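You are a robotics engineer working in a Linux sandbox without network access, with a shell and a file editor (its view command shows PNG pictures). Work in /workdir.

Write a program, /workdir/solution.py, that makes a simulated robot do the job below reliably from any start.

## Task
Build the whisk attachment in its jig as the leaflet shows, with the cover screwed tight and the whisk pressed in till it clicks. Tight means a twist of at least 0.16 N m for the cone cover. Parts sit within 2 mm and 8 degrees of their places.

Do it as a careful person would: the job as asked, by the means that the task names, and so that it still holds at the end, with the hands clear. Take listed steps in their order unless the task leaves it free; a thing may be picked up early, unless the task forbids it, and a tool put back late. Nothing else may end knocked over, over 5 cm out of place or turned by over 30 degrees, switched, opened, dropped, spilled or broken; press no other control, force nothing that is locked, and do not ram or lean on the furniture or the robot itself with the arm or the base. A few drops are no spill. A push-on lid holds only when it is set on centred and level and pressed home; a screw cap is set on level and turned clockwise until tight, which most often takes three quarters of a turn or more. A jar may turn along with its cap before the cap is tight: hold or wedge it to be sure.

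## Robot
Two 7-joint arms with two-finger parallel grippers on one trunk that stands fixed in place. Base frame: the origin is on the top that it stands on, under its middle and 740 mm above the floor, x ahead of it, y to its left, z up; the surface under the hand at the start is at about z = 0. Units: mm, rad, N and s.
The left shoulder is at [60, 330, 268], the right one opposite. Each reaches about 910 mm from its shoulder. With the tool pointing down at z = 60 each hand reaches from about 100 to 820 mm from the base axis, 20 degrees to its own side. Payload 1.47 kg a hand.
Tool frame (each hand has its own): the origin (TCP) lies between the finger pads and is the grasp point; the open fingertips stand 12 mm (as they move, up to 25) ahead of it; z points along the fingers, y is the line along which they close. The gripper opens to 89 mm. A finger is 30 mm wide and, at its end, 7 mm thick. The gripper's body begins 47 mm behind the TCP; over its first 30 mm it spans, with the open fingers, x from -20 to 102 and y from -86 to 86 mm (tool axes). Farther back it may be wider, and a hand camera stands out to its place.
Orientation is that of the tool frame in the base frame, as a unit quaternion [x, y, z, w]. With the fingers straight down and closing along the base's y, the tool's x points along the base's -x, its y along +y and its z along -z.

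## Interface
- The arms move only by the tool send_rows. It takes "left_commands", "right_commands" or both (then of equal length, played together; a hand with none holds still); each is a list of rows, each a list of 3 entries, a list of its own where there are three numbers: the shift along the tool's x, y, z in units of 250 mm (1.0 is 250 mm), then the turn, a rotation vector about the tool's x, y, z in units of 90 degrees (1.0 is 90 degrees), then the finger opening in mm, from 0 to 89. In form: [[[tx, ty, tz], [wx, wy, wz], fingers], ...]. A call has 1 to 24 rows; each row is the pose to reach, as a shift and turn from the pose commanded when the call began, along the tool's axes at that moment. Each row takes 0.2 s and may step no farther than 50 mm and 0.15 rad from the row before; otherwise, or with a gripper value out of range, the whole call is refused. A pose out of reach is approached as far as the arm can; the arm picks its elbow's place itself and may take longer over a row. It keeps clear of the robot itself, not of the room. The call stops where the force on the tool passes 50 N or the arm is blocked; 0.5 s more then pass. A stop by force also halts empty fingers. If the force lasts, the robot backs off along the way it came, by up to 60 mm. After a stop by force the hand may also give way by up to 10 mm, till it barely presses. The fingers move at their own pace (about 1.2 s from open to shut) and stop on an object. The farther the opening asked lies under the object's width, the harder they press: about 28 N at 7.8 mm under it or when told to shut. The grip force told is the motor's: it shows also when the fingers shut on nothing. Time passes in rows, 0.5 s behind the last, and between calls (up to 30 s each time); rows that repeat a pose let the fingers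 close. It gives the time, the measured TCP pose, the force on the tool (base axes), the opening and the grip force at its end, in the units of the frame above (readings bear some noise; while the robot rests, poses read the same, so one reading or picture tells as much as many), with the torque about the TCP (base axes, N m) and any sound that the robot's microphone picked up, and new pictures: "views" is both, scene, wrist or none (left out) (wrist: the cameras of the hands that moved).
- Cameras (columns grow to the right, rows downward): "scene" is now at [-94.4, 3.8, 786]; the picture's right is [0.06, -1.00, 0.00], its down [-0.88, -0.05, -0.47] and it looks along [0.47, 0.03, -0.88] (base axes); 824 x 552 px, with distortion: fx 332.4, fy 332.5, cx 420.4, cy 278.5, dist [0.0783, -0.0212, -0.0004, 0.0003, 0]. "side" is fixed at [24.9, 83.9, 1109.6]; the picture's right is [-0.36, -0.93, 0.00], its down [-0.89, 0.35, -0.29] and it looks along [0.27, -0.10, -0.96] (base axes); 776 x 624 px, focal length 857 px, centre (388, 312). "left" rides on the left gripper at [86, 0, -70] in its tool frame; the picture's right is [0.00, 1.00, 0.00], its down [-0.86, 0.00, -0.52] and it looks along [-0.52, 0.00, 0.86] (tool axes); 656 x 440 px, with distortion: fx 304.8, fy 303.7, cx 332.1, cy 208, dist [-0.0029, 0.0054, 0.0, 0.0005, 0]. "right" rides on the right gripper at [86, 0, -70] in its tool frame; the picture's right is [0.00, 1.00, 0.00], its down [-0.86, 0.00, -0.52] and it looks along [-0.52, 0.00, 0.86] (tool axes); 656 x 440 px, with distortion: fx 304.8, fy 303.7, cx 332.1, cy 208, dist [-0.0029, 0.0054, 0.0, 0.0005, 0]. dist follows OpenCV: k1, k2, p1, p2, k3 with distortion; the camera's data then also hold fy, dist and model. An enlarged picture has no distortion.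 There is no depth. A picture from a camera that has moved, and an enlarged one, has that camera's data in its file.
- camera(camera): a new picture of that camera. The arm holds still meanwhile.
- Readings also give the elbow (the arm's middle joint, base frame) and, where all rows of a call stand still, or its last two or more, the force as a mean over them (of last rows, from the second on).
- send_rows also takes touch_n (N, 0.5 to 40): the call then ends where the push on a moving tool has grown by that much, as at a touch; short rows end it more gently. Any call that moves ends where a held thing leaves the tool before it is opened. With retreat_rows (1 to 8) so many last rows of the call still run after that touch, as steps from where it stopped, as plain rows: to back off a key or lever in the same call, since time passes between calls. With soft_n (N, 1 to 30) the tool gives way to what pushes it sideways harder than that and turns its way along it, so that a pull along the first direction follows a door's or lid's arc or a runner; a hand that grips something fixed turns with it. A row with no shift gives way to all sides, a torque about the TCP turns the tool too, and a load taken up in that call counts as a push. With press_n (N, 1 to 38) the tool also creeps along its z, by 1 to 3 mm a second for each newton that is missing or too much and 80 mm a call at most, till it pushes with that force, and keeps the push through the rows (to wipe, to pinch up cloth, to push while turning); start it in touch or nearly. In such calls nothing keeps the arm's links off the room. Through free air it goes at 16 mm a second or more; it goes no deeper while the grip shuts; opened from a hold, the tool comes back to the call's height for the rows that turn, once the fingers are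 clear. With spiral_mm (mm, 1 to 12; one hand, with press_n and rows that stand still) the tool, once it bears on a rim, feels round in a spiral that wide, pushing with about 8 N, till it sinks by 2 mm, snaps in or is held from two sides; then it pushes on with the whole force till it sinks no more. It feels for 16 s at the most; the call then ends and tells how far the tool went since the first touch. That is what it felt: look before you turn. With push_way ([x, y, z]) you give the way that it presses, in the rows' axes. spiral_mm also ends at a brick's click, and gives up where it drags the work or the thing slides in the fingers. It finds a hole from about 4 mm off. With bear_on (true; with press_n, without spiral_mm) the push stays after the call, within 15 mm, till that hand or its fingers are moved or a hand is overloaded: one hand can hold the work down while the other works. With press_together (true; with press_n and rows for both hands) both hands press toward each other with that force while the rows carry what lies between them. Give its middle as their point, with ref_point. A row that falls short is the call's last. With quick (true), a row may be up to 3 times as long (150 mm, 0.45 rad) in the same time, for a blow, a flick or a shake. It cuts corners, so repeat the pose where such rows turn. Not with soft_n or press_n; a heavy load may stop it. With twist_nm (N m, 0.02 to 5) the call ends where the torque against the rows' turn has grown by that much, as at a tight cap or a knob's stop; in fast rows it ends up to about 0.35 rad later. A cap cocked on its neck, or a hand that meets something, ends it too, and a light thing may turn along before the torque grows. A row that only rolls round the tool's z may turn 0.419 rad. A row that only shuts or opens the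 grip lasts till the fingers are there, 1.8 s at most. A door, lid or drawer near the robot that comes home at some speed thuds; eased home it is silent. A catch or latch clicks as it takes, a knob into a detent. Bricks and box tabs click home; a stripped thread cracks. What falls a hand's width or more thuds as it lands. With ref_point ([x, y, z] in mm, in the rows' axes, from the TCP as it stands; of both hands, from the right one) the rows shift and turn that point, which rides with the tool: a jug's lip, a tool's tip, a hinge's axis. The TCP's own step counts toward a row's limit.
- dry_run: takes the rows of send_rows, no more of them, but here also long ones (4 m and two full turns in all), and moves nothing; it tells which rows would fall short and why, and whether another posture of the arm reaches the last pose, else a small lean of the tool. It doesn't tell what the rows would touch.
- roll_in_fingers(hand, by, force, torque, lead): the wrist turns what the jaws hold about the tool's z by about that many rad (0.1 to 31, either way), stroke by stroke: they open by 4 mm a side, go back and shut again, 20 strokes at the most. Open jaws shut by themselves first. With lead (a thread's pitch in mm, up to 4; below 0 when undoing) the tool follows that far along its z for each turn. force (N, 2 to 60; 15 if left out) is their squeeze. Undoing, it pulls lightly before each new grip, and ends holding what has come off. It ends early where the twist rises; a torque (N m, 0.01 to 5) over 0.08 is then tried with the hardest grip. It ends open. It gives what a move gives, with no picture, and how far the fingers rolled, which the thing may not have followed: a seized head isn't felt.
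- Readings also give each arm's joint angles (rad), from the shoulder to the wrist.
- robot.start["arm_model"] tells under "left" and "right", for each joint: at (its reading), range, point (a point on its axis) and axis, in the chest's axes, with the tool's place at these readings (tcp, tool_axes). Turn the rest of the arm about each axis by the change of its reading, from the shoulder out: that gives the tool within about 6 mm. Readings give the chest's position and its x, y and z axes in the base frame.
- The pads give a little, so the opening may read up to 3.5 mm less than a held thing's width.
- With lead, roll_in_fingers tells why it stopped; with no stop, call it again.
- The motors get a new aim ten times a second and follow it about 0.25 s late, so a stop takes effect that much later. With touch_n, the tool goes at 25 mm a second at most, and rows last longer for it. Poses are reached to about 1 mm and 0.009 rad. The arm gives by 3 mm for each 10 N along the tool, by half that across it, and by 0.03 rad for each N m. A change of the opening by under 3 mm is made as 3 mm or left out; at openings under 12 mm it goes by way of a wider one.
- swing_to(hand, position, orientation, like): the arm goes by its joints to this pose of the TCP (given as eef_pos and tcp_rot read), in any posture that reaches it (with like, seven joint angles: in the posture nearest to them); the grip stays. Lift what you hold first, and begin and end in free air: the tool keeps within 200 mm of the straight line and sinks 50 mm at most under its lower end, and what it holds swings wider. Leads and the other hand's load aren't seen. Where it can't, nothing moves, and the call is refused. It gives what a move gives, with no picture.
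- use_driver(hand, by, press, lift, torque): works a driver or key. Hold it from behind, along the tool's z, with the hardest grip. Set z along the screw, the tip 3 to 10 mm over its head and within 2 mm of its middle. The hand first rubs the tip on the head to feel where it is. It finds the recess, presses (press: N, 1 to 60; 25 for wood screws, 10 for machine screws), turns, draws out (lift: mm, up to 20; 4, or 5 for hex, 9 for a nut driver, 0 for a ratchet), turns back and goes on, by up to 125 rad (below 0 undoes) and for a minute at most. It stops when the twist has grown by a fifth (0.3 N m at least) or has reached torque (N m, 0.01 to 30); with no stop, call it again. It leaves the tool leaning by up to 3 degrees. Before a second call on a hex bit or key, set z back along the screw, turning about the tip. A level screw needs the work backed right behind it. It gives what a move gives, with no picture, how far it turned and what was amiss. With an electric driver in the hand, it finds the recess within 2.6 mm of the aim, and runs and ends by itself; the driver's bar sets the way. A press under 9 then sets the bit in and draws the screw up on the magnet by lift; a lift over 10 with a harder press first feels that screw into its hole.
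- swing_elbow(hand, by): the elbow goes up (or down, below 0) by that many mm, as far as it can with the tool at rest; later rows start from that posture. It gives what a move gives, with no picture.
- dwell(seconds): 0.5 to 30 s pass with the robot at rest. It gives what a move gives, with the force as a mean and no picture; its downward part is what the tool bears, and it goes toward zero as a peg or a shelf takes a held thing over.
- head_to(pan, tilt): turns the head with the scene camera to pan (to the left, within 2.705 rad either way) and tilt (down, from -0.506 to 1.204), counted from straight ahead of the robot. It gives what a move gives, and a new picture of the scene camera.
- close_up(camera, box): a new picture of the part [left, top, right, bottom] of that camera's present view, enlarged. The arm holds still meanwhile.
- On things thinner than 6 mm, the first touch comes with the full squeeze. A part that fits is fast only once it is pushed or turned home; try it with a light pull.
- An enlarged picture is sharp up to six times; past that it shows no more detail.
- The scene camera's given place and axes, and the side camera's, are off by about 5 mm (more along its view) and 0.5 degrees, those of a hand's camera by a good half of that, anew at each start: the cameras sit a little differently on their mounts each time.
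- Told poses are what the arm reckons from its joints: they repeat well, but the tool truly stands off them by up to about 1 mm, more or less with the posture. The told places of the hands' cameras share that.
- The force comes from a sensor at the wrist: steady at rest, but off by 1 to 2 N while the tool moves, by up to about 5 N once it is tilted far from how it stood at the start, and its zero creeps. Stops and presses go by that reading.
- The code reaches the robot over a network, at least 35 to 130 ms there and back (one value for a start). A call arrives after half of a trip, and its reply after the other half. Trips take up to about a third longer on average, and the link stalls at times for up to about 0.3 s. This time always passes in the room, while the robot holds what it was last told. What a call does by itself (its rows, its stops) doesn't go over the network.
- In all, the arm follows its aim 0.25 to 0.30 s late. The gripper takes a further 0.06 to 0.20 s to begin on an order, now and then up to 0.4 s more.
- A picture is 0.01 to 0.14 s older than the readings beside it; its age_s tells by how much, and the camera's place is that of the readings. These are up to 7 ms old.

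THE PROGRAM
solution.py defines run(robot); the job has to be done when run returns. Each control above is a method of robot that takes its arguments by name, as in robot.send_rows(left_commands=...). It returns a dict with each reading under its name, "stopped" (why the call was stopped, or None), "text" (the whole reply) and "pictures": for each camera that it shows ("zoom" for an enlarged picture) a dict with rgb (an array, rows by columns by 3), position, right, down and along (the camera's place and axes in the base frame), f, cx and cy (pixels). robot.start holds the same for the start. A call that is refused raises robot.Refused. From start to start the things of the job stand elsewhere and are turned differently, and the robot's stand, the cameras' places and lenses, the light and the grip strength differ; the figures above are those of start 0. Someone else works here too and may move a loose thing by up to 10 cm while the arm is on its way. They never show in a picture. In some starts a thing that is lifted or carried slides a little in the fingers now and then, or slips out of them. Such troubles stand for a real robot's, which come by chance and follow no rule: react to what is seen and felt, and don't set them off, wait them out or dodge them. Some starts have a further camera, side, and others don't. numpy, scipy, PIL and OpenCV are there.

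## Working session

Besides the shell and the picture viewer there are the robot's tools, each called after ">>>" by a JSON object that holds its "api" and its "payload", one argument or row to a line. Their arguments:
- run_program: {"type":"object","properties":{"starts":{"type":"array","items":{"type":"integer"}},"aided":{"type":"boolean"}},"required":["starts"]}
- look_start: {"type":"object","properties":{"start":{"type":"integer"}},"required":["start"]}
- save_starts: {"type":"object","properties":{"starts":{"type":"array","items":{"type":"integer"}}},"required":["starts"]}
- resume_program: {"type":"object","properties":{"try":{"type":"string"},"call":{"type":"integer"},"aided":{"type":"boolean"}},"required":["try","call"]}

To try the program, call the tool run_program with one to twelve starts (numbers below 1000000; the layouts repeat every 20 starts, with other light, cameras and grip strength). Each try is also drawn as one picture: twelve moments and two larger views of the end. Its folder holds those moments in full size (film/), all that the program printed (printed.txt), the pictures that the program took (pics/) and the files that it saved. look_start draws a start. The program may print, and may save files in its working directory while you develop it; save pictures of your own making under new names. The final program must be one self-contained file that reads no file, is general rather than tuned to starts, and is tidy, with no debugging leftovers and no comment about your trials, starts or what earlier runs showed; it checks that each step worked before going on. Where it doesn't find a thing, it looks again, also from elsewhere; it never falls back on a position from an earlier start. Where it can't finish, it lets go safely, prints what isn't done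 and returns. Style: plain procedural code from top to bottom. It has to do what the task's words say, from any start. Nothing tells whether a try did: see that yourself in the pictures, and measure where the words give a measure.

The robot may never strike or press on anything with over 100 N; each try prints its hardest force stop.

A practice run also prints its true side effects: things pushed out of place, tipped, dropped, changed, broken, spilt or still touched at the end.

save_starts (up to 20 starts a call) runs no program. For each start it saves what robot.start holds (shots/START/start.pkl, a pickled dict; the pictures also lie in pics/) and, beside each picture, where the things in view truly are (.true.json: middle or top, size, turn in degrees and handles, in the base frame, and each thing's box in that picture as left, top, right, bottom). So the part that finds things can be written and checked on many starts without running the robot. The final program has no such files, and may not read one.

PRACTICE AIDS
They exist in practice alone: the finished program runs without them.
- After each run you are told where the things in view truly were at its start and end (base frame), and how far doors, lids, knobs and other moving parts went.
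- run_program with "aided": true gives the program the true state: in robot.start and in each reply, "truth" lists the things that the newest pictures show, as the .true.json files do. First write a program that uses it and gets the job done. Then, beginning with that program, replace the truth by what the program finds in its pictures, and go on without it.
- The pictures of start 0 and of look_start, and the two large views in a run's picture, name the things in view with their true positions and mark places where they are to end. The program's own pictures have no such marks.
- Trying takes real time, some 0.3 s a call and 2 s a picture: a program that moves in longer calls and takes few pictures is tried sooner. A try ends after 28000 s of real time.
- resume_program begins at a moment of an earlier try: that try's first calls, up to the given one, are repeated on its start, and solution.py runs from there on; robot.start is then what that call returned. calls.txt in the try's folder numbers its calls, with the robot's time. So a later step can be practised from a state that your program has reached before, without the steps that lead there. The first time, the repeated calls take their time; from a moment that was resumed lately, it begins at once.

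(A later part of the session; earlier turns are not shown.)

```bash
cd /workdir && ls && wc -l dev/src/*.py
```

```text
__pycache__
dev
log.txt
pics
runs
shots
solution.py
start0
tmp
  261 dev/src/10_models.py
  186 dev/src/20_vision.py
  143 dev/src/30_motion.py
  169 dev/src/40_room.py
  388 dev/src/50_find.py
  539 dev/src/60_steps.py
  117 dev/src/70_job.py
 1803 total
```

```bash
cd /workdir && cat dev/src/00*.py dev/src/10*.py dev/src/20*.py
```

```text
"""Builds the whisk attachment in its jig, in the leaflet's order.

Units are mm, rad and N.  A part's pose is (position of the middle of its underside, rotation matrix).
A hand's pose is [x, y, z, yaw, lean]: at yaw 0 and lean 0 the fingers point down and the camera faces the robot.
"""
import itertools

import cv2
import numpy as np
from scipy.spatial.transform import Rotation

TURN = 2 * np.pi
QUARTER = TURN / 4
UP = np.array([0.0, 0.0, 1.0])

# ---------------------------------------------------------------- the parts

PLATE_TOP = 8.0
PIN_CIRCLE = 13.2
PIN_SPOTS = [PIN_CIRCLE * np.array([np.cos(a), np.sin(a), 0]) for a in np.arange(3) * TURN / 3]


def toothed(count, flank, z):
    """Outline of a gear's face; flank lists (radius, half width) from root to tip."""
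    side = [(r, -w / r) for r, w in flank] + [(r, w / r) for r, w in flank[::-1]]
    ring = [(r * np.cos(a + k * TURN / count), r * np.sin(a + k * TURN / count), z)
            for k in range(count) for r, a in side]
    return ring + ring[:1]


def hoop(centre, radius, z):
    return [(centre[0] + radius * np.cos(a), centre[1] + radius * np.sin(a), z) for a in np.linspace(0, TURN, 17)]


def ribs(radius, bottom, top):
    return [[(x, y, bottom), (x, y, top)] for x, y, _ in hoop((0, 0), radius, 0)[:-1]]


def lug(x):
    root = 28.2 * np.sign(x)
    return [[(root, 7, 10.4), (x, 7, 10.4), (x, -7, 10.4), (root, -7, 10.4)],
            [(x, 7, 10.4), (x, 7, 0), (x, -7, 0), (x, -7, 10.4)]]


def washer(bore, outer, height, inner_bevel, outer_bevel, foot):
    return [(bore, foot), (outer, foot), (outer, height - outer_bevel), (outer - outer_bevel, height),
            (bore + inner_bevel, height), (bore, height - inner_bevel)]


GEAR_FLANK = [(5.35, 1.16), (6.45, 1.0), (7.72, 0.37)]
PIN = [(0, 7.4), (2, 7.4), (2, 21.25), (0.8, 22.5), (0, 22.5)]
WIRE_RADIUS = 0.6
WIRE = [(4.4, 50), (18.1, 99), (22.4, 118), (22.7, 128), (19.8, 139), (14.6, 149), (8.7, 155.5), (0, 158.5)]

# profile: (radius, height) round the section; rims: those of its corners that show as circles (all, if left out);
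# sides: those of its edges that show as outlines; lines: further edges; fallen: all that, if it differs from the
# side; folds: turns that look alike (0: round); bulk: (radius, top) of stacked cylinders that hold it.
SHAPES = {
    "cup": dict(profile=[(6.75, 0.5), (28.9, 0.5), (28.9, 14.0), (26.2, 14.3), (26.2, 23), (25.4, 24), (24.1, 24),
                         (23.5, 23.4), (23.5, 20.6), (10.95, 20.6), (10.1, 19.8), (10.1, 15.7), (6.75, 15.7)],
                rims=[0, 1, 2, 5, 6, 8, 9, 10, 11, 12], sides=[1], lines=lug(32.4) + lug(-32.4), folds=2,
                bulk=[(33, 10.5), (29, 14), (26.3, 24)]),
    "bush": dict(profile=washer(5.22, 10, 9, 0.8, 0.8, 0.85), sides=[1], folds=0, bulk=[(10, 9)]),
    "sun pinion": dict(profile=[(0, 0), (4.9, 0), (4.9, 15), (7.6, 15), (7.6, 19), (5.35, 19), (5.35, 29), (0, 29)],
                       rims=[1, 3], sides=[1, 3], lines=[toothed(12, GEAR_FLANK, 29)], folds=12,
                       fallen=dict(profile=[(0, 0), (4.9, 0), (4.9, 15), (7.6, 15), (7.6, 19), (7, 29), (0, 29)],
                                   sides=[1, 3], lines=ribs(7.2, 19, 29)), bulk=[(5, 15), (7.7, 29)]),
    "carrier": dict(profile=[(10.45, 0.4), (18.35, 0.4), (18.35, 7.1), (18.05, 7.4), (10.45, 7.4)], rims=[0, 1, 2, 4],
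                    sides=[1], pins=True, folds=3, bulk=[(18.4, 7.4), (15.3, 22.5)]),
    "planet": dict(profile=[(2.25, 0), (5.35, 0), (5.35, 10.25), (2.25, 10.25)], rims=[3],
                   lines=[toothed(12, GEAR_FLANK, 10.25)], folds=12, bulk=[(7.7, 10.25)],
                   fallen=dict(profile=[(2.25, 0), (7.3, 0), (7.3, 10.25), (2.25, 10.25)], sides=[1],
                               lines=ribs(7.3, 0, 10.25))),
    "ring gear": dict(profile=[(21, 0), (23.35, 0), (23.35, 18), (21, 18)], rims=[1, 2], sides=[1],
                      lines=[toothed(36, [(18.6, 1.28), (19.8, 0.83), (21, 0.25)], 18)], folds=36,
                      fallen=dict(profile=[(19.5, 0), (23.35, 0), (23.35, 18), (19.5, 18)], sides=[1]),
                      bulk=[(23.4, 18)]),
    "spindle": dict(profile=[(0, 0), (18.35, 0), (18.35, 7.2), (17.95, 7.6), (6, 7.6), (6, 39.6), (5, 40.6),
                             (4, 40.6), (2.8, 39.3), (2.8, 30), (0, 30)], sides=[1, 4],
                    lines=[hoop(spot, 2.4, 7.6) for spot in PIN_SPOTS], folds=3, bulk=[(18.4, 7.6), (6, 40.6)]),
    "spacer": dict(profile=[(6.3, 0), (9, 0), (9, 8), (7.05, 8), (6.3, 7.25)], sides=[1], folds=0, bulk=[(9, 8)]),
    "bearing": dict(profile=[(6.3, 0.4), (11, 0.4), (11, 7.5), (10.5, 8), (9.6, 8), (7.7, 8), (6.85, 8), (6.3, 7.45)],
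                    sides=[1], folds=0, bulk=[(11, 8)]),
    "cover": dict(profile=[(6.55, 0), (29.2, 0), (29.2, 25.4), (15.4, 44.6), (14.4, 51.3), (13.4, 52.3), (6.55, 52.3)],
                  rims=[1, 2, 4, 5, 6], sides=[1, 2], folds=0, bulk=[(29.5, 29), (25, 38), (19, 52.3)]),
    "seal": dict(profile=washer(6.3, 10.5, 8, 0.72, 1.2, 0.75), sides=[1], folds=0, bulk=[(10.5, 8)]),
    "whisk": dict(profile=[(0, 0), (2.5, 0), (2.5, 10), (5.5, 10), (7, 11.5), (7, 43), (5, 45), (0, 45)],
                  rims=[1, 4, 5, 6], sides=[1, 4], wires=True, folds=8,
                  bulk=[(2.5, 10), (7, 58), (12, 78), (18, 99), (23.5, 145), (17, 159)]),
}

# usual: how well its edges agree with a picture from afar, standing and fallen; colour: its brightness, redness and
# blueness against the bench; slants: the angles of its axis over level at which it can rest when it doesn't stand.
LOOKS = {
    "cup": dict(usual=(0.68, 0.6), colour=(-0.47, 0.04, 0.0), slants=[-QUARTER, 0]),
    "bush": dict(usual=(0.85, 0.7), colour=(0.1, 0.32, -0.53), slants=[0]),
    "sun pinion": dict(usual=(0.47, 0.45), colour=(0.3, 0.01, 0.0), slants=[-QUARTER, 0]),
    "carrier": dict(usual=(0.6, 0.55), colour=(0.13, 0.44, -0.42), slants=[-QUARTER, 0, -0.3]),
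    "planet": dict(usual=(0.38, 0.5), colour=(0.66, 0.05, -0.08), slants=[0]),
    "ring gear": dict(usual=(0.6, 0.6), colour=(-0.26, -0.43, -0.03), slants=[0]),
    "spindle": dict(usual=(0.72, 0.6), colour=(0.6, 0.03, -0.01), slants=[-0.36]),
    "spacer": dict(usual=(0.82, 0.7), colour=(-0.04, -0.52, -0.55), slants=[0]),
    "bearing": dict(usual=(0.72, 0.6), colour=(0.0, 0.17, -0.03), slants=[0]),
    "cover": dict(usual=(0.77, 0.65), colour=(-0.78, 0.02, 0.02), slants=[-QUARTER, 0, -0.52]),
    "seal": dict(usual=(0.85, 0.7), colour=(-0.19, 0.85, -0.07), slants=[0]),
    "whisk": dict(usual=0.45),
}

# width: across the fingers; hold: the fingertips' height on it when it stands; waists: (height, width) where it
# is taken when it doesn't; grip: the opening for a soft part; seat: its underside's height when fitted; release: that height when it
# is let go, where the fingers need room; thread: that height before it is screwed down.
HANDLING = {
    "cup": dict(width=52.5, hold=15.2, waists=[(7, 58)], seat=8),
    "bush": dict(width=20, hold=4.6, waists=[(4.5, 20)], seat=23.7, release=28.2),
    "sun pinion": dict(width=15, hold=20, waists=[(22, 15)], seat=17.7),
    "carrier": dict(width=36.7, hold=3.2, waists=[(4, 36.7)], seat=28.6, release=30.5),
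    "planet": dict(width=14, hold=5.5, waists=[(5, 15)], seat=36.3, release=42.5),
    "ring gear": dict(width=46.7, hold=8, waists=[(9, 46.7)], seat=28.6),
    "spindle": dict(width=12, hold=22, waists=[(25, 12)], seat=46.6),
    "spacer": dict(width=18, hold=2, waists=[(4, 18)], seat=54.2),
    "bearing": dict(width=22, hold=2, waists=[(4, 22)], seat=62.2),
    "cover": dict(width=58.5, hold=11, waists=[(12, 58.5)], seat=23.6, thread=30),
    "seal": dict(width=21, grip=18.8, hold=2, waists=[(4, 21)], seat=75.9, release=82.5),
    "whisk": dict(width=14, waists=[(26, 14), (36, 14), (122, 43)], seat=76),
}

PARTS = {name: dict(shape, **LOOKS[name], **HANDLING[name], radius=max(shape["bulk"])[0], height=shape["bulk"][-1][1])
         for name, shape in SHAPES.items()}

ORDER = ["cup", "bush", "sun pinion", "carrier", "planet", "planet", "planet", "ring gear", "spindle", "spacer",
         "bearing", "cover", "seal", "whisk"]


def first(pair):
    return pair[0]


def spin(angle):
    c, s = np.cos(angle), np.sin(angle)
    return np.array([[c, -s, 0], [s, c, 0], [0, 0, 1]])


def heading(rotation):
    return np.arctan2(rotation[1, 0] - rotation[0, 1], rotation[0, 0] + rotation[1, 1])


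def tilt(rotation):
    return np.arccos(np.clip(rotation[2, 2], -1, 1))


def bearing_of(vector):
    return np.arctan2(vector[1], vector[0])


def lying(pose):
    return abs(pose[1][2, 2]) < 0.85


def askew(pose):
    return abs(pose[1][2, 2]) < 0.985


def upright(pose):
    return pose[1][2, 2] > 0.85


def along(pose, height):
    """The point so far up a thing's axis."""
    return pose[0] + height * pose[1][:, 2]


def middle_of(name, pose):
    return along(pose, PARTS[name]["height"] / 2)


def resting(name, spot, turn, slant):
    """The pose of a part that rests at spot's height with its middle over spot and its axis slant rad over level."""
    part = PARTS[name]
    rotation = spin(turn) @ Rotation.from_rotvec([0, QUARTER - slant, 0]).as_matrix()
    tops = [top for _, top in part["bulk"]]
    lowest = min(z * np.sin(slant) - radius * np.cos(slant)
                 for (radius, top), bottom in zip(part["bulk"], [0] + tops) for z in (bottom, top))
    return np.r_[spot[:2] - part["height"] / 2 * rotation[:2, 2], spot[2] - lowest], rotation


def wrap(angle, period=TURN):
    return (angle + period / 2) % period - period / 2


def arc(radius, z, angles):
    c, s = np.cos(angles), np.sin(angles)
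    return np.stack([radius * c, radius * s, z + 0 * c, -s, c, 0 * c], 1)


def stroke(a, b, spacing=1.2):
    a, b = np.array(a, float), np.array(b, float)
    length = np.linalg.norm(b - a)
    count = max(1, int(length / spacing))
    return np.c_[a + np.outer((np.arange(count) + 0.5) / count, b - a), np.tile((b - a) / length, (count, 1))]


def lathe_edges(profile, rims, sides, eye):
    """Points and tangents on the circles and outlines of a turned shape, seen from eye."""
    edges = [arc(r, z, np.linspace(0, TURN, int(16 + 4 * r), endpoint=False))
             for k, (r, z) in enumerate(profile) if r > 0 and (rims is None or k in rims)]
    for (r0, z0), (r1, z1) in (profile[k:k + 2] for k in sides):
        graze = (r0 + (r1 - r0) * (eye[2] - z0) / (z1 - z0)) / np.hypot(eye[0], eye[1])
        if abs(graze) < 0.97:
            for angle in np.arctan2(eye[1], eye[0]) + np.arccos(graze) * np.array([-1, 1]):
                edges.append(stroke(spin(angle) @ [r0, 0, z0], spin(angle) @ [r1, 0, z1]))
    return np.vstack(edges)


def shaded(profile, points, eye):
    """Which of the points the turned shape hides from eye."""
    solid = np.zeros((700, 400), np.uint8)
    cv2.fillPoly(solid, [np.int32(np.round(np.array(profile) * 10 + [0, 10]))], 1)
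    solid = cv2.erode(solid, np.ones((3, 3)))
    way = (eye - points) / np.linalg.norm(eye - points, axis=1, keepdims=True)
    path = points[:, None] + np.r_[0.5:4:0.3, 4:100:1.3][:, None] * way[:, None]
    rows = np.clip(path[..., 2] * 10 + 10.5, 0, 699).astype(int)
    columns = np.clip(np.hypot(path[..., 0], path[..., 1]) * 10 + 0.5, 0, 399).astype(int)
    return solid[rows, columns].any(1)


def jig_edges(eye):
    angles = np.radians(np.r_[-70:71:2.5, 110:251:2.5])
    facing = np.cos(angles) * eye[0] + np.sin(angles) * eye[1]
    corners = [(47.45 * x, 61.45 * y, 0) for x, y in ((1, 1), (-1, 1), (-1, -1), (1, -1), (1, 1))]
    return np.vstack([arc(36.9, 8, angles[facing <= 36.9]), arc(36.9, 0, angles[facing > 36.9]),
                      arc(29.4, 0, angles[facing < 29.4]), arc(29.4, 7.6, angles[facing >= 29.4])]
                     + [stroke(a, b, 3) for a, b in zip(corners, corners[1:])])


def wire_edges(eye):
    wire = np.vstack([stroke((r0, 0, z0), (r1, 0, z1), 5) for (r0, z0), (r1, z1) in zip(WIRE, WIRE[1:])])
    wires = np.vstack([(wire.reshape(-1, 3) @ spin(k * TURN / 8).T).reshape(-1, 6) for k in range(8)])
    aside = np.cross(wires[:, 3:], eye - wires[:, :3])
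    aside = np.c_[WIRE_RADIUS * aside / np.linalg.norm(aside, axis=1, keepdims=True), 0 * aside]
    return np.vstack([wires + aside, wires - aside])


def part_edges(name, eye, fallen):
    """Points and tangents on the edges of a thing that show from eye, all in the thing's own frame."""
    if name == "jig":
        return jig_edges(eye)
    part = PARTS[name]
    part = part.get("fallen", part) if fallen else part
    edges = [lathe_edges(part["profile"], part.get("rims"), part.get("sides", []), eye)]
    edges += [stroke(a, b) for line in part.get("lines", []) for a, b in zip(line, line[1:])]
    solids = [(part["profile"], np.zeros(3))]
    if part.get("pins"):
        edges += [lathe_edges(PIN, [2, 3], [1], eye - spot) + np.r_[spot, 0, 0, 0] for spot in PIN_SPOTS]
        solids += [(PIN, spot) for spot in PIN_SPOTS]
    if part.get("wires"):
        edges.append(wire_edges(eye))
    edges = np.vstack(edges)
    for profile, spot in solids:
        edges = edges[~shaded(profile, edges[:, :3] - spot, eye - spot)]
    return edges


# ---------------------------------------------------------------- measuring in pictures


def make_view(picture, position=None):
    """A picture with its camera: axes holds right, down and along as columns."""
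    u, _, v = np.linalg.svd(np.stack([picture["right"], picture["down"], picture["along"]], 1))
    image = cv2.GaussianBlur(16 * np.sqrt(picture["rgb"].astype(np.float32) + 4), (0, 0), 1.0)
    grain = np.median(np.linalg.norm(image[::3, 1:] - image[::3, :-1], axis=2))
    return dict(rgb=picture["rgb"], image=image, grain=max(grain, 0.5), axes=u @ v,
                eye=np.array(picture["position"] if position is None else position, float),
                focal=np.array([picture["f"], picture.get("fy", picture["f"])]),
                centre=np.array([picture["cx"], picture["cy"]]) - 0.5)


def remounted(view, error):
    """The view with its camera shifted and turned by error, given in the camera's axes."""
    return dict(view, eye=view["eye"] + view["axes"] @ error[:3],
                axes=view["axes"] @ Rotation.from_rotvec(error[3:]).as_matrix())


def project(view, points):
    local = (np.asarray(points, float) - view["eye"]) @ view["axes"]
    return view["centre"] + view["focal"] * local[..., :2] / np.maximum(local[..., 2:], 1)


def on_plane(view, pixels, z):
    flat = (np.asarray(pixels, float) - view["centre"]) / view["focal"]
    way = np.concatenate([flat, np.ones_like(flat[..., :1])], -1) @ view["axes"].T
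    return view["eye"] + way * (z - view["eye"][2]) / np.minimum(way[..., 2:], -1e-3)


def pixels_per_mm(view, point):
    return view["focal"][0] / ((point - view["eye"]) @ view["axes"][:, 2])


def within(view, pixels, margin=3):
    return ((pixels > margin) & (pixels < np.array(view["rgb"].shape[1::-1]) - 1 - margin)).all(-1)


def sample(image, pixels):
    pixels = pixels.astype(np.float32)
    return cv2.remap(image, pixels[..., 0], pixels[..., 1], cv2.INTER_LINEAR, borderMode=cv2.BORDER_REPLICATE)


def seen_edges(view, name, pose):
    """The thing's edges, in its own frame, that lie in the picture and aren't hidden by fingers or other parts."""
    position, rotation = pose
    edges = part_edges(name, (view["eye"] - position) @ rotation, not upright(pose))
    points = edges[:, :3] @ rotation.T + position
    pixels = project(view, points)
    keep = within(view, pixels)
    for hull, origin, outward in view.get("fingers", []):
        covered = np.array([cv2.pointPolygonTest(hull, tuple(pixel), False) > 0 for pixel in pixels.tolist()], bool)
        keep &= ~(covered & ((points - origin) @ outward > 0.5))
    for other, (origin, axes) in view.get("solids", []):
        keep &= ~shaded(PARTS[other]["profile"], (points - origin) @ axes, (view["eye"] - origin) @ axes)
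    return edges[keep]


def edge_normals(view, edges, pose):
    position, rotation = pose
    points = edges[:, :3] @ rotation.T + position
    pixels = project(view, points)
    along = project(view, points + 0.05 * edges[:, 3:] @ rotation.T) - pixels
    along /= np.linalg.norm(along, axis=1, keepdims=True) + 1e-9
    return pixels, along[:, ::-1] * [-1, 1]


def snap(view, edges, pose, reach):
    """For each edge point: the picture's edge near it (within reach pixels), its normal and a weight."""
    pixels, normals = edge_normals(view, edges, pose)
    steps = np.arange(-np.ceil(reach) - 1, np.ceil(reach) + 1.1, 0.5)
    line = pixels[:, None] + steps[:, None] * normals[:, None]
    aside = 1.5 * normals[:, None, ::-1] * [-1, 1]
    shades = sum(sample(view["image"], line + k * aside) for k in (-1, 0, 1)) / 3
    slope = np.linalg.norm(shades[:, 2:] - shades[:, :-2], axis=2)
    inner, steps = slope[:, 1:-1], steps[2:-2]
    merit = np.sqrt(inner) * (inner >= slope[:, 2:]) * (inner >= slope[:, :-2]) * np.exp(-(steps / reach) ** 2)
    rows, best = np.arange(len(pixels)), merit.argmax(1)
    a, b, c = slope[rows, best], slope[rows, best + 1], slope[rows, best + 2]
    offset = np.clip(steps[best] + 0.25 * (a - c) / np.minimum(a - 2 * b + c, -1e-6), -reach - 1, reach + 1)
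    weight = np.clip((b - 1.3 * view["grain"]) / (3 + 2 * view["grain"]), 0, 1) * (merit.max(1) > 0)
    return pixels + offset[:, None] * normals, normals, weight


def solve(misses, start, slack, guess, soft):
    """One robust Gauss-Newton step from guess; each unknown is tied to start within its slack."""
    now = misses(guess)
    jacobian = np.stack([(misses(guess + 1e-4 * unit) - now) / 1e-4 for unit in np.eye(len(guess))], 1)
    tie = (3 * soft / np.asarray(slack, float)) ** 2
    step = np.zeros(len(guess))
    for _ in range(5):
        weighted = jacobian.T / (1 + ((now + jacobian @ step) / soft) ** 2)
        step = -np.linalg.solve(weighted @ jacobian + np.diag(tie), weighted @ now + tie * (guess - start))
    return guess + step


def nudged(pose, change, pivot):
    """The pose shifted by change[:3] and turned by change[3:] about the point pivot mm up its axis."""
    position, rotation = pose
    turned = Rotation.from_rotvec(change[3:]).as_matrix() @ rotation
    return position + change[:3] + pivot * (rotation[:, 2] - turned[:, 2]), turned


def fit(view, name, pose, rise=0.3, lean=0.002, reach=1.0):
    """Lays the thing's edges on the picture's.  rise and lean say how far its height and tilt may be off, reach
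    how far (mm) its edges.  Gives the pose and the share of its edges that were found."""
    part = PARTS.get(name, dict(height=0, folds=2))
    slack = [5, 5, rise, lean, lean, 0.3 if part["folds"] or lying(pose) else 1e-4]
    pivot, change, share = min(part["height"], 45) * 0.7, np.zeros(6), 0.0
    for pixels in np.geomspace(max(3, reach * pixels_per_mm(view, pose[0])), 2, 6).tolist() + [2]:
        edges = seen_edges(view, name, nudged(pose, change, pivot))
        if len(edges) < 25:
            return pose, 0.0
        found, normals, weight = snap(view, edges, nudged(pose, change, pivot), pixels)

        def misses(trial):
            position, rotation = nudged(pose, trial, pivot)
            return ((project(view, edges[:, :3] @ rotation.T + position) - found) * normals).sum(1)

        change = solve(lambda trial: weight * misses(trial), np.zeros(6), slack, change, pixels / 4)
        share = np.mean(np.minimum(2 * weight, 1) * (np.abs(misses(change)) < 1.2))
    return nudged(pose, change, pivot), share


def doubled(ways):
    """The vectors at twice their angles, so that opposite ones agree."""
    return np.stack([ways[..., 0] ** 2 - ways[..., 1] ** 2, 2 * ways[..., 0] * ways[..., 1]], -1)


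def edge_field(view, scale):
    """The picture's edges at a reduced scale, each as a vector at twice its angle and of length up to 1."""
    key = round(scale, 1)
    fields = view.setdefault("fields", {})
    if key not in fields:
        image = cv2.resize(view["image"], None, fx=key, fy=key, interpolation=cv2.INTER_AREA)
        gx, gy = cv2.Scharr(image, -1, 1, 0) / 32, cv2.Scharr(image, -1, 0, 1) / 32
        field = np.dstack([(gx * gx - gy * gy).sum(2), (2 * gx * gy).sum(2)])
        energy = (gx * gx + gy * gy).sum(2)
        fields[key] = cv2.GaussianBlur(field / (energy + 9 + 4 * np.median(energy))[..., None], (0, 0), 0.6)
    return fields[key], key


def match(view, name, pose, radius, fineness=3.0):
    """Slides the thing level by up to radius mm to where its edges agree best with the picture: (score, pose)."""
    position, rotation = pose
    edges = seen_edges(view, name, pose)
    if len(edges) < 25:
        return 0.0, pose
    middle = position + rotation @ edges[:, :3].mean(0)
    field, scale = edge_field(view, np.clip(fineness / pixels_per_mm(view, middle), 0.2, 1))
    pixels, normals = edge_normals(view, edges, pose)
    cells = np.round((pixels + 0.5) * scale - 0.5).astype(int)
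    low, room = cells.min(0), int(radius * pixels_per_mm(view, middle) * scale) + 1
    template = np.zeros(tuple(cells.max(0) - low + 1)[::-1] + (2,), np.float32)
    np.add.at(template, (cells[:, 1] - low[1], cells[:, 0] - low[0]), doubled(normals) / len(edges))
    shift = np.float32([[1, 0, room - low[0]], [0, 1, room - low[1]]])
    window = cv2.warpAffine(field, shift, (template.shape[1] + 2 * room, template.shape[0] + 2 * room))
    _, score, _, best = cv2.minMaxLoc(cv2.matchTemplate(window, template, cv2.TM_CCORR))
    moved = on_plane(view, project(view, middle) + (np.array(best) - room) / scale, middle[2])
    return score, (position + moved - middle, rotation)


def agreement(view, name, pose):
    """For each edge point in sight, from -1 to 1: how plainly the picture has an edge there that runs its way."""
    pixels, normals = edge_normals(view, seen_edges(view, name, pose), pose)
    field, scale = edge_field(view, np.clip(3 / pixels_per_mm(view, pose[0]), 0.2, 1))
    return (sample(field, (pixels[None] + 0.5) * scale - 0.5)[0] * doubled(normals)).sum(1)


def turned_round(pose, folds, count):
    """The pose, and that many in all that differ from it by a turn about its axis."""
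    return [(pose[0], pose[1] @ spin(TURN / folds * k / count)) for k in range(count)] if folds else [pose]


def locate(view, name, pose, radius, rise=0.3, lean=0.002):
    """Finds the thing within radius mm of the pose, however it is turned: (pose, share of its edges found)."""
    folds = PARTS[name]["folds"] if name in PARTS else 0
    for reach in (radius, 2.0) if radius > 4 else (radius,):
        _, pose = max((match(view, name, turned, reach) for turned in turned_round(pose, folds, 6)), key=first)
    pose, share = fit(view, name, pose, rise, lean, 0.7)
    if folds in (2, 3) and share > 0.3:
        pose = max(turned_round(pose, folds, 45), key=lambda turned: np.sum(agreement(view, name, turned) - 0.25))
        pose, share = fit(view, name, pose, rise, lean, 0.7)
    return pose, sharecat: 'dev/src/00*.py': No such file or directory
```

```bash
cd /workdir && cat dev/src/30*.py dev/src/40*.py
```

```text
# ---------------------------------------------------------------- moving

SIDE = {"left": 1, "right": -1}
OTHER = {"left": "right", "right": "left"}
SHOULDER = {hand: np.array([60.0, 330.0 * side]) for hand, side in SIDE.items()}
WRIST_BACK = 247.0
CAMERA_SPOT = np.array([86.0, 0.0, -70.0])
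OPEN, SHUT = 89.0, 0.0

# What the program knows: the last readings; for each hand its commanded pose and opening, its camera's error,
# the jig as it sees it and what it holds; the loose things on the bench; the parts fitted so far.
state = {}


class Trouble(Exception):
    """A step went wrong and may be tried again."""


def tool_axes(pose):
    c, s = np.cos(pose[4]), np.sin(pose[4])
    return spin(pose[3]) @ np.array([[-c, 0, -s], [0, 1, 0], [s, 0, -c]])


def tip_reach(opening):
    """How far the fingertips stand ahead of the TCP."""
    return np.sqrt(55 ** 2 - (opening / 2 - 9) ** 2) - 29.8


def reading(hand, name):
    return np.array(state["readings"][f"{hand}_{name}"], float)


def measured_frame(hand):
    return reading(hand, "eef_pos"), Rotation.from_quat(reading(hand, "tcp_rot")).as_matrix()


def here(hand):
    """The hand's measured pose, its yaw counted on past whole turns."""
    position, axes = measured_frame(hand)
    yaw = state[hand]["yaw"] + wrap(np.arctan2(-axes[0, 1], axes[1, 1]) - state[hand]["yaw"])
    return np.r_[position, yaw, np.arctan2(axes[2, 0], -axes[2, 2])]


def rows_for(hand, poses, opening):
    (position, axes), rows, last = measured_frame(hand), [], np.zeros(3)
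    for pose in poses:
        turn = Rotation.from_matrix(axes.T @ tool_axes(pose)).as_rotvec()
        last = turn * (1 - TURN / np.linalg.norm(turn)) if np.linalg.norm(turn - last) > np.pi else turn
        rows.append([((pose[:3] - position) @ axes / 250).tolist(), (last / QUARTER).tolist(), float(opening)])
    return rows


def send(robot, hand, rows, **options):
    """Plays the rows and gives why they were stopped, if they were."""
    before = reading(hand, "eef_pos")
    state["readings"] = robot.send_rows(**{f"{hand}_commands": rows}, **options)
    state[hand].update(opening=rows[-1][2], yaw=here(hand)[3])
    stopped, held = state["readings"]["stopped"], state[hand]["held"]
    if held and ("left the tool" in (stopped or "") or reading(hand, "width") < PARTS[held["name"]]["width"] - 5):
        way = reading(hand, "eef_pos") - before
        state[hand]["held"], state["lost at"] = None, before + way * max(0.5, 1 - 60 / (np.linalg.norm(way) + 1))
        raise Trouble(f"the {held['name']} slipped out of the fingers")
    return stopped


def path(start, goals, step):
    poses = []
    for goal in goals:
        change = np.array(goal, float) - start
        count = int(np.ceil(max(np.linalg.norm(change[:3]) / step, np.hypot(change[3], change[4]) / 0.135, 1)))
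        poses += [start + change * (k + 1) / count for k in range(count)]
        start = poses[-1]
    return poses


def move(robot, hand, goals, opening=None, step=42.0, rest=0, **options):
    """Goes through the goals in straight lines and rests for some rows.  Gives why it was stopped, if it was."""
    opening = state[hand]["opening"] if opening is None else opening
    poses = path(here(hand), goals, step)
    poses += poses[-1:] * rest
    for first in range(0, len(poses), 22):
        stopped = send(robot, hand, rows_for(hand, poses[first:first + 22], opening), **options)
        if stopped:
            return stopped
    return None


def roll(robot, hand, angle, rate, opening, **options):
    """Turns the hand clockwise about its own axis, rate rad a row.  Gives why it was stopped, if it was."""
    count = int(np.ceil(abs(angle) / rate))
    state[hand]["yaw"] = here(hand)[3] - angle / 2
    turns = np.linspace(0, angle / QUARTER, count + 1)[1:]
    return send(robot, hand, [[[0, 0, 0], [0, 0, turn], float(opening)] for turn in turns.tolist()], **options)


def raised(pose, by):
    return pose + [0, 0, by, 0, 0]


def still(opening, count=2):
    return [[[0, 0, 0], [0, 0, 0], float(opening)]] * count


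def azimuth(hand, point):
    return bearing_of(point[:2] - SHOULDER[hand])


def easy_yaw(hand, point):
    return azimuth(hand, point) + SIDE[hand] * np.radians(75)


def nearer_hand(point):
    return "left" if point[1] > 0 else "right"


def wrist_yaws(hand, point, yaw, period):
    """The yaws, equal to yaw but for whole periods, that the wrist allows over the point."""
    middle = azimuth(hand, point) + SIDE[hand] * np.radians(168)
    yaws = middle + wrap(yaw - middle, period) + period * np.arange(-40, 41)
    return yaws[np.abs(yaws - middle) <= np.radians(158)]


def hand_view(robot, hand, point, half):
    """An enlarged picture from the hand's camera of the space half mm round the point."""
    arm = state[hand]
    pose = here(hand)
    axes = tool_axes(pose)
    eye = pose[:3] + axes @ CAMERA_SPOT
    nominal = dict(eye=eye, axes=axes @ [[0, -0.855, -0.518], [1, 0, 0], [0, -0.518, 0.855]], **arm["lens"])
    nominal = remounted(nominal, arm["mount"])
    size = arm["size"] * np.clip(2 * half * pixels_per_mm(nominal, point) / arm["size"][1], 1 / 5.5, 1)
    corner = np.clip(project(nominal, point) - size / 2, 0, arm["size"] - size)
    picture = robot.close_up(camera=hand, box=np.r_[corner, corner + size].tolist())["pictures"]["zoom"]
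    view = remounted(make_view(picture, eye), arm["mount"])
    gap, tip = reading(hand, "width") / 2, tip_reach(reading(hand, "width"))
    view["fingers"] = []
    for side in (-1, 1):
        corners = np.array([(x, side * y, z) for x in (-16, 16)
                            for y, z in ((gap, tip + 1), (gap + 9, tip + 1), (gap, -30), (gap + 25, -30))])
        hull = cv2.convexHull(project(view, pose[:3] + corners @ axes.T).astype(np.float32))
        view["fingers"].append((hull, pose[:3] + side * gap * axes[:, 1], side * axes[:, 1]))
    return view


# ---------------------------------------------------------------- keeping clear of things

# Joint angles for the parked hand: with the elbow out of the head camera's view, and ready for work.
FOLDED = [0.9, -1.0, -0.75, 2.2, -0.65, 1.75, -1.6]
READY = [-0.45, -0.62, 0, 2.33, 0, 1.43, -2.29]
BODY_POINTS = np.array([(x, y, -47) for x in (-20, 0, 20) for y in np.linspace(-66, 66, 11)]
                       + [(x, y, -47) for x in np.linspace(36, 102, 6) for y in np.linspace(-36, 36, 7)]
                       + [(42 * np.cos(a), 64 * np.sin(a), z) for a in np.arange(16) * TURN / 16
                          for z in (-77, -165, -260)])


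def discs(name, pose):
    """Rows of (x, y, radius, top): upright cylinders that together hold the thing."""
    slant, bottom, rows = np.sin(tilt(pose[1])), 0.0, []
    for radius, top in PARTS[name]["bulk"]:
        for height in np.linspace(bottom, top, 2 + int((top - bottom) * slant / 8)):
            point = along(pose, height)
            rows.append([point[0], point[1], radius, point[2] + radius * slant])
        bottom = top
    return np.array(rows)


def slab(pose, length, width, top):
    spots = np.array([(x, y, 0) for x in np.linspace(-1, 1, int(length / 12)) * (length / 2 - 7)
                      for y in np.linspace(-1, 1, int(width / 12)) * (width / 2 - 7)]) @ pose[1].T + pose[0]
    return np.c_[spots[:, :2], np.tile([9, top], (len(spots), 1))]


def jig_discs(jig):
    nuts = [[*(jig[0] + jig[1] @ [37 * x, 51 * y, 0])[:2], 6, PLATE_TOP + 4] for x in (-1, 1) for y in (-1, 1)]
    return np.vstack([slab(jig, 95, 123, PLATE_TOP), [[*jig[0][:2], 37, PLATE_TOP + 8]], nuts])


def obstacles(but=None):
    """Everything on the bench as discs, but for the given thing."""
    things = [thing for thing in state["loose"] + state["fitted"] if thing is not but]
    return np.vstack([state["furniture"]] + [discs(thing["name"], thing["pose"]) for thing in things])


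def floor_at(spot, blocks):
    """The point on the bench, or on top of the discs that stand there, at this spot."""
    return np.r_[spot[:2], blocks[gaps(spot[None], blocks)[0] < 0, 3].max(initial=0)]


def stack_top():
    return max([PLATE_TOP + 8] + [discs(thing["name"], thing["pose"])[:, 3].max() for thing in state["fitted"]])


def finger_points(opening):
    gap, tip = opening / 2, tip_reach(opening)
    return np.array([(x, side * (gap + out), tip - back) for x in np.linspace(-15, 15, 5) for side in (-1, 1)
                     for out, back in ((0, 0), (7, 0), (13, 10), (14, 25), (15, 42), (25, 52), (36, 62))])


def hand_points(pose, opening, held=None):
    """Points on the outside of the hand at this pose, and of what it holds."""
    points = [finger_points(opening), BODY_POINTS]
    if held:
        (position, rotation), bottom = held["pose"], 0.0
        for radius, top in PARTS[held["name"]]["bulk"]:
            angles = np.linspace(0, TURN, int(8 + radius / 2), endpoint=False)
            for r, z in ((radius, bottom), (radius, (bottom + top) / 2), (radius, top), (radius / 2, bottom)):
                points.append(arc(r, z, angles)[:, :3] @ rotation.T + position)
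            bottom = top
    return np.vstack(points) @ tool_axes(pose).T + pose[:3]


def gaps(points, blocks):
    """Level distances from each point to each disc."""
    return np.hypot(points[:, :1] - blocks[:, 0], points[:, 1:2] - blocks[:, 1]) - blocks[:, 2]


def apart(some, others):
    """The least level distance between two sets of discs."""
    return (gaps(some, others) - some[:, 2:3]).min(initial=999)


def clearance(points, blocks):
    """The least level distance from the points to a disc that reaches up to them."""
    return np.where(points[:, 2:] < blocks[:, 3] + 1, gaps(points, blocks), 99).min(initial=99)


def lift_needed(points, blocks, margin):
    """How far the points must rise to pass over the bench and all discs within margin of them."""
    return np.where(gaps(points, blocks) < margin, blocks[:, 3] - points[:, 2:], -999).max(initial=-points[:, 2].min())


def lifted_clear(hand, pose, opening, by):
    """The pose, raised if need be till the hand and what it holds are so far over the things near them."""
    return raised(pose, max(0, lift_needed(hand_points(pose, opening, state[hand]["held"]), obstacles(), 10) + by))


def wrist_spot(pose):
    return pose[:2] - WRIST_BACK * tool_axes(pose)[:2, 2]


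def trunk_room(points):
    """The least level distance from the points to the robot's mast and the feet of its arms."""
    return gaps(points, np.array([[0, 0, 30], *([*base, 63] for base in SHOULDER.values())])).min()


def arm_room(hand, pose):
    """Roughly how far (mm) the pose lies inside what the arm can do; below 0 it is outside."""
    wrist = wrist_spot(pose)
    stretch = np.linalg.norm(wrist - SHOULDER[hand])
    return min(stretch - 195, 725 - stretch - 0.6 * max(pose[2] - 100, 0), np.linalg.norm(wrist) - 75,
               np.linalg.norm(wrist - SHOULDER[OTHER[hand]]) - 135, trunk_room(hand_points(pose, 40)))


def route(hand, goal, step, delay=0.0):
    """Poses from here to the goal, with the wrist on a curve round the shoulder.  The hand does its turning with the
    fingers down, and begins it after the share delay of the way (below 0: ends it that much early)."""
    ends = (here(hand), goal)
    radii = [np.linalg.norm(wrist_spot(pose) - SHOULDER[hand]) for pose in ends]
    angles = [azimuth(hand, wrist_spot(pose)) for pose in ends]
    turns = np.array([[pose[3] - angle, pose[4]] for pose, angle in zip(ends, angles)])
    if np.ptp(turns[:, 0]) > 0.5:
        turns = np.array([turns[0], turns[0] * [1, 0], turns[1] * [1, 0], turns[1]])
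    turned = np.r_[0, np.linalg.norm(np.diff(turns, axis=0), axis=1).cumsum()]
    length = np.hypot(np.ptp(radii), max(radii) * np.ptp(angles))
    count = int(max(length / step, turned[-1] / 0.125 / (1 - abs(delay)))) + 1
    progress = (np.linspace(0, 1, count + 1) - max(delay, 0)) / (1 - abs(delay)) * turned[-1]
    radii, angles, poses = (np.linspace(*pair, count + 1) for pair in (radii, angles, ends))
    poses[:, 3], poses[:, 4] = np.interp(progress, turned, turns[:, 0]) + angles, np.interp(progress, turned, turns[:, 1])
    for pose, radius, angle in zip(poses, radii, angles):
        pose[:2] += SHOULDER[hand] + radius * spin(angle)[:2, 0] - wrist_spot(pose)
    return poses


def travel(robot, hand, goal, opening=None, rest=2):
    """Takes the hand to the goal over whatever stands between: high and brisk when empty, low when it carries."""
    held, blocks = state[hand]["held"], obstacles()
    width = reading(hand, "width") if held else max(reading(hand, "width"), opening or 0)
    poses = max((route(hand, goal, 30 if held else 40, delay) for delay in (0, 0.5, -0.5)),
                key=lambda poses: min(20, *(trunk_room(hand_points(pose, width, held)) for pose in poses)))
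    floor = np.array([pose[2] + lift_needed(hand_points(pose, width, held), blocks, 14) for pose in poses])
    floor = floor + 12 if held else np.maximum(floor + 25, 105)
    floor = np.array([floor[max(k - 1, 0):k + 2].max() for k in range(len(floor))])
    steps = np.arange(len(poses))
    lowest = np.maximum(poses[0, 2] - 14 * steps, goal[2] - 22 * steps[::-1]) if held else poses[:, 2]
    poses[:, 2] = np.maximum(floor, lowest)
    stopped = move(robot, hand, [*poses, goal], opening, rest=rest, step=46)
    if stopped:
        raise Trouble(stopped)
    if np.abs((here(hand) - goal) * [1, 1, 1, 100, 100]).max() > 1.5:
        move(robot, hand, [goal], rest=rest)
    if np.abs((here(hand) - goal) * [1, 1, 1, 100, 100]).max() > 4:
        raise Trouble("the arm didn't get to its place")


def in_reach(robot, hand, goal, opening):
    """Asks the robot whether the arm gets to the goal and the space over it, unless that is plain."""
    if arm_room(hand, goal) > 70 and abs(goal[4]) < 0.1:
        return True
    poses = route(hand, raised(goal, 70), 60)
    poses = [*poses[np.unique(np.linspace(1, len(poses) - 1, 16).astype(int))], raised(goal, 35), goal]
    return "short" not in robot.dry_run(**{f"{hand}_commands": rows_for(hand, poses, opening)})["text"]


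def park(robot, hand, posture=None):
    """Takes the empty hand up and aside and, if one is given, the arm into that posture."""
    goal = np.array([330, 460 * SIDE[hand], 320, 1.3 * SIDE[hand], 0])
    if np.linalg.norm(here(hand)[:3] - goal[:3]) > 20:
        travel(robot, hand, goal, rest=0)
    if posture and np.abs(reading(hand, "joint angles") - posture)[:3].max() > 0.3:
        turn = Rotation.from_matrix(tool_axes(goal)).as_quat().tolist()
        state["readings"] = robot.swing_to(hand=hand, position=goal[:3].tolist(), orientation=turn, like=posture)
```

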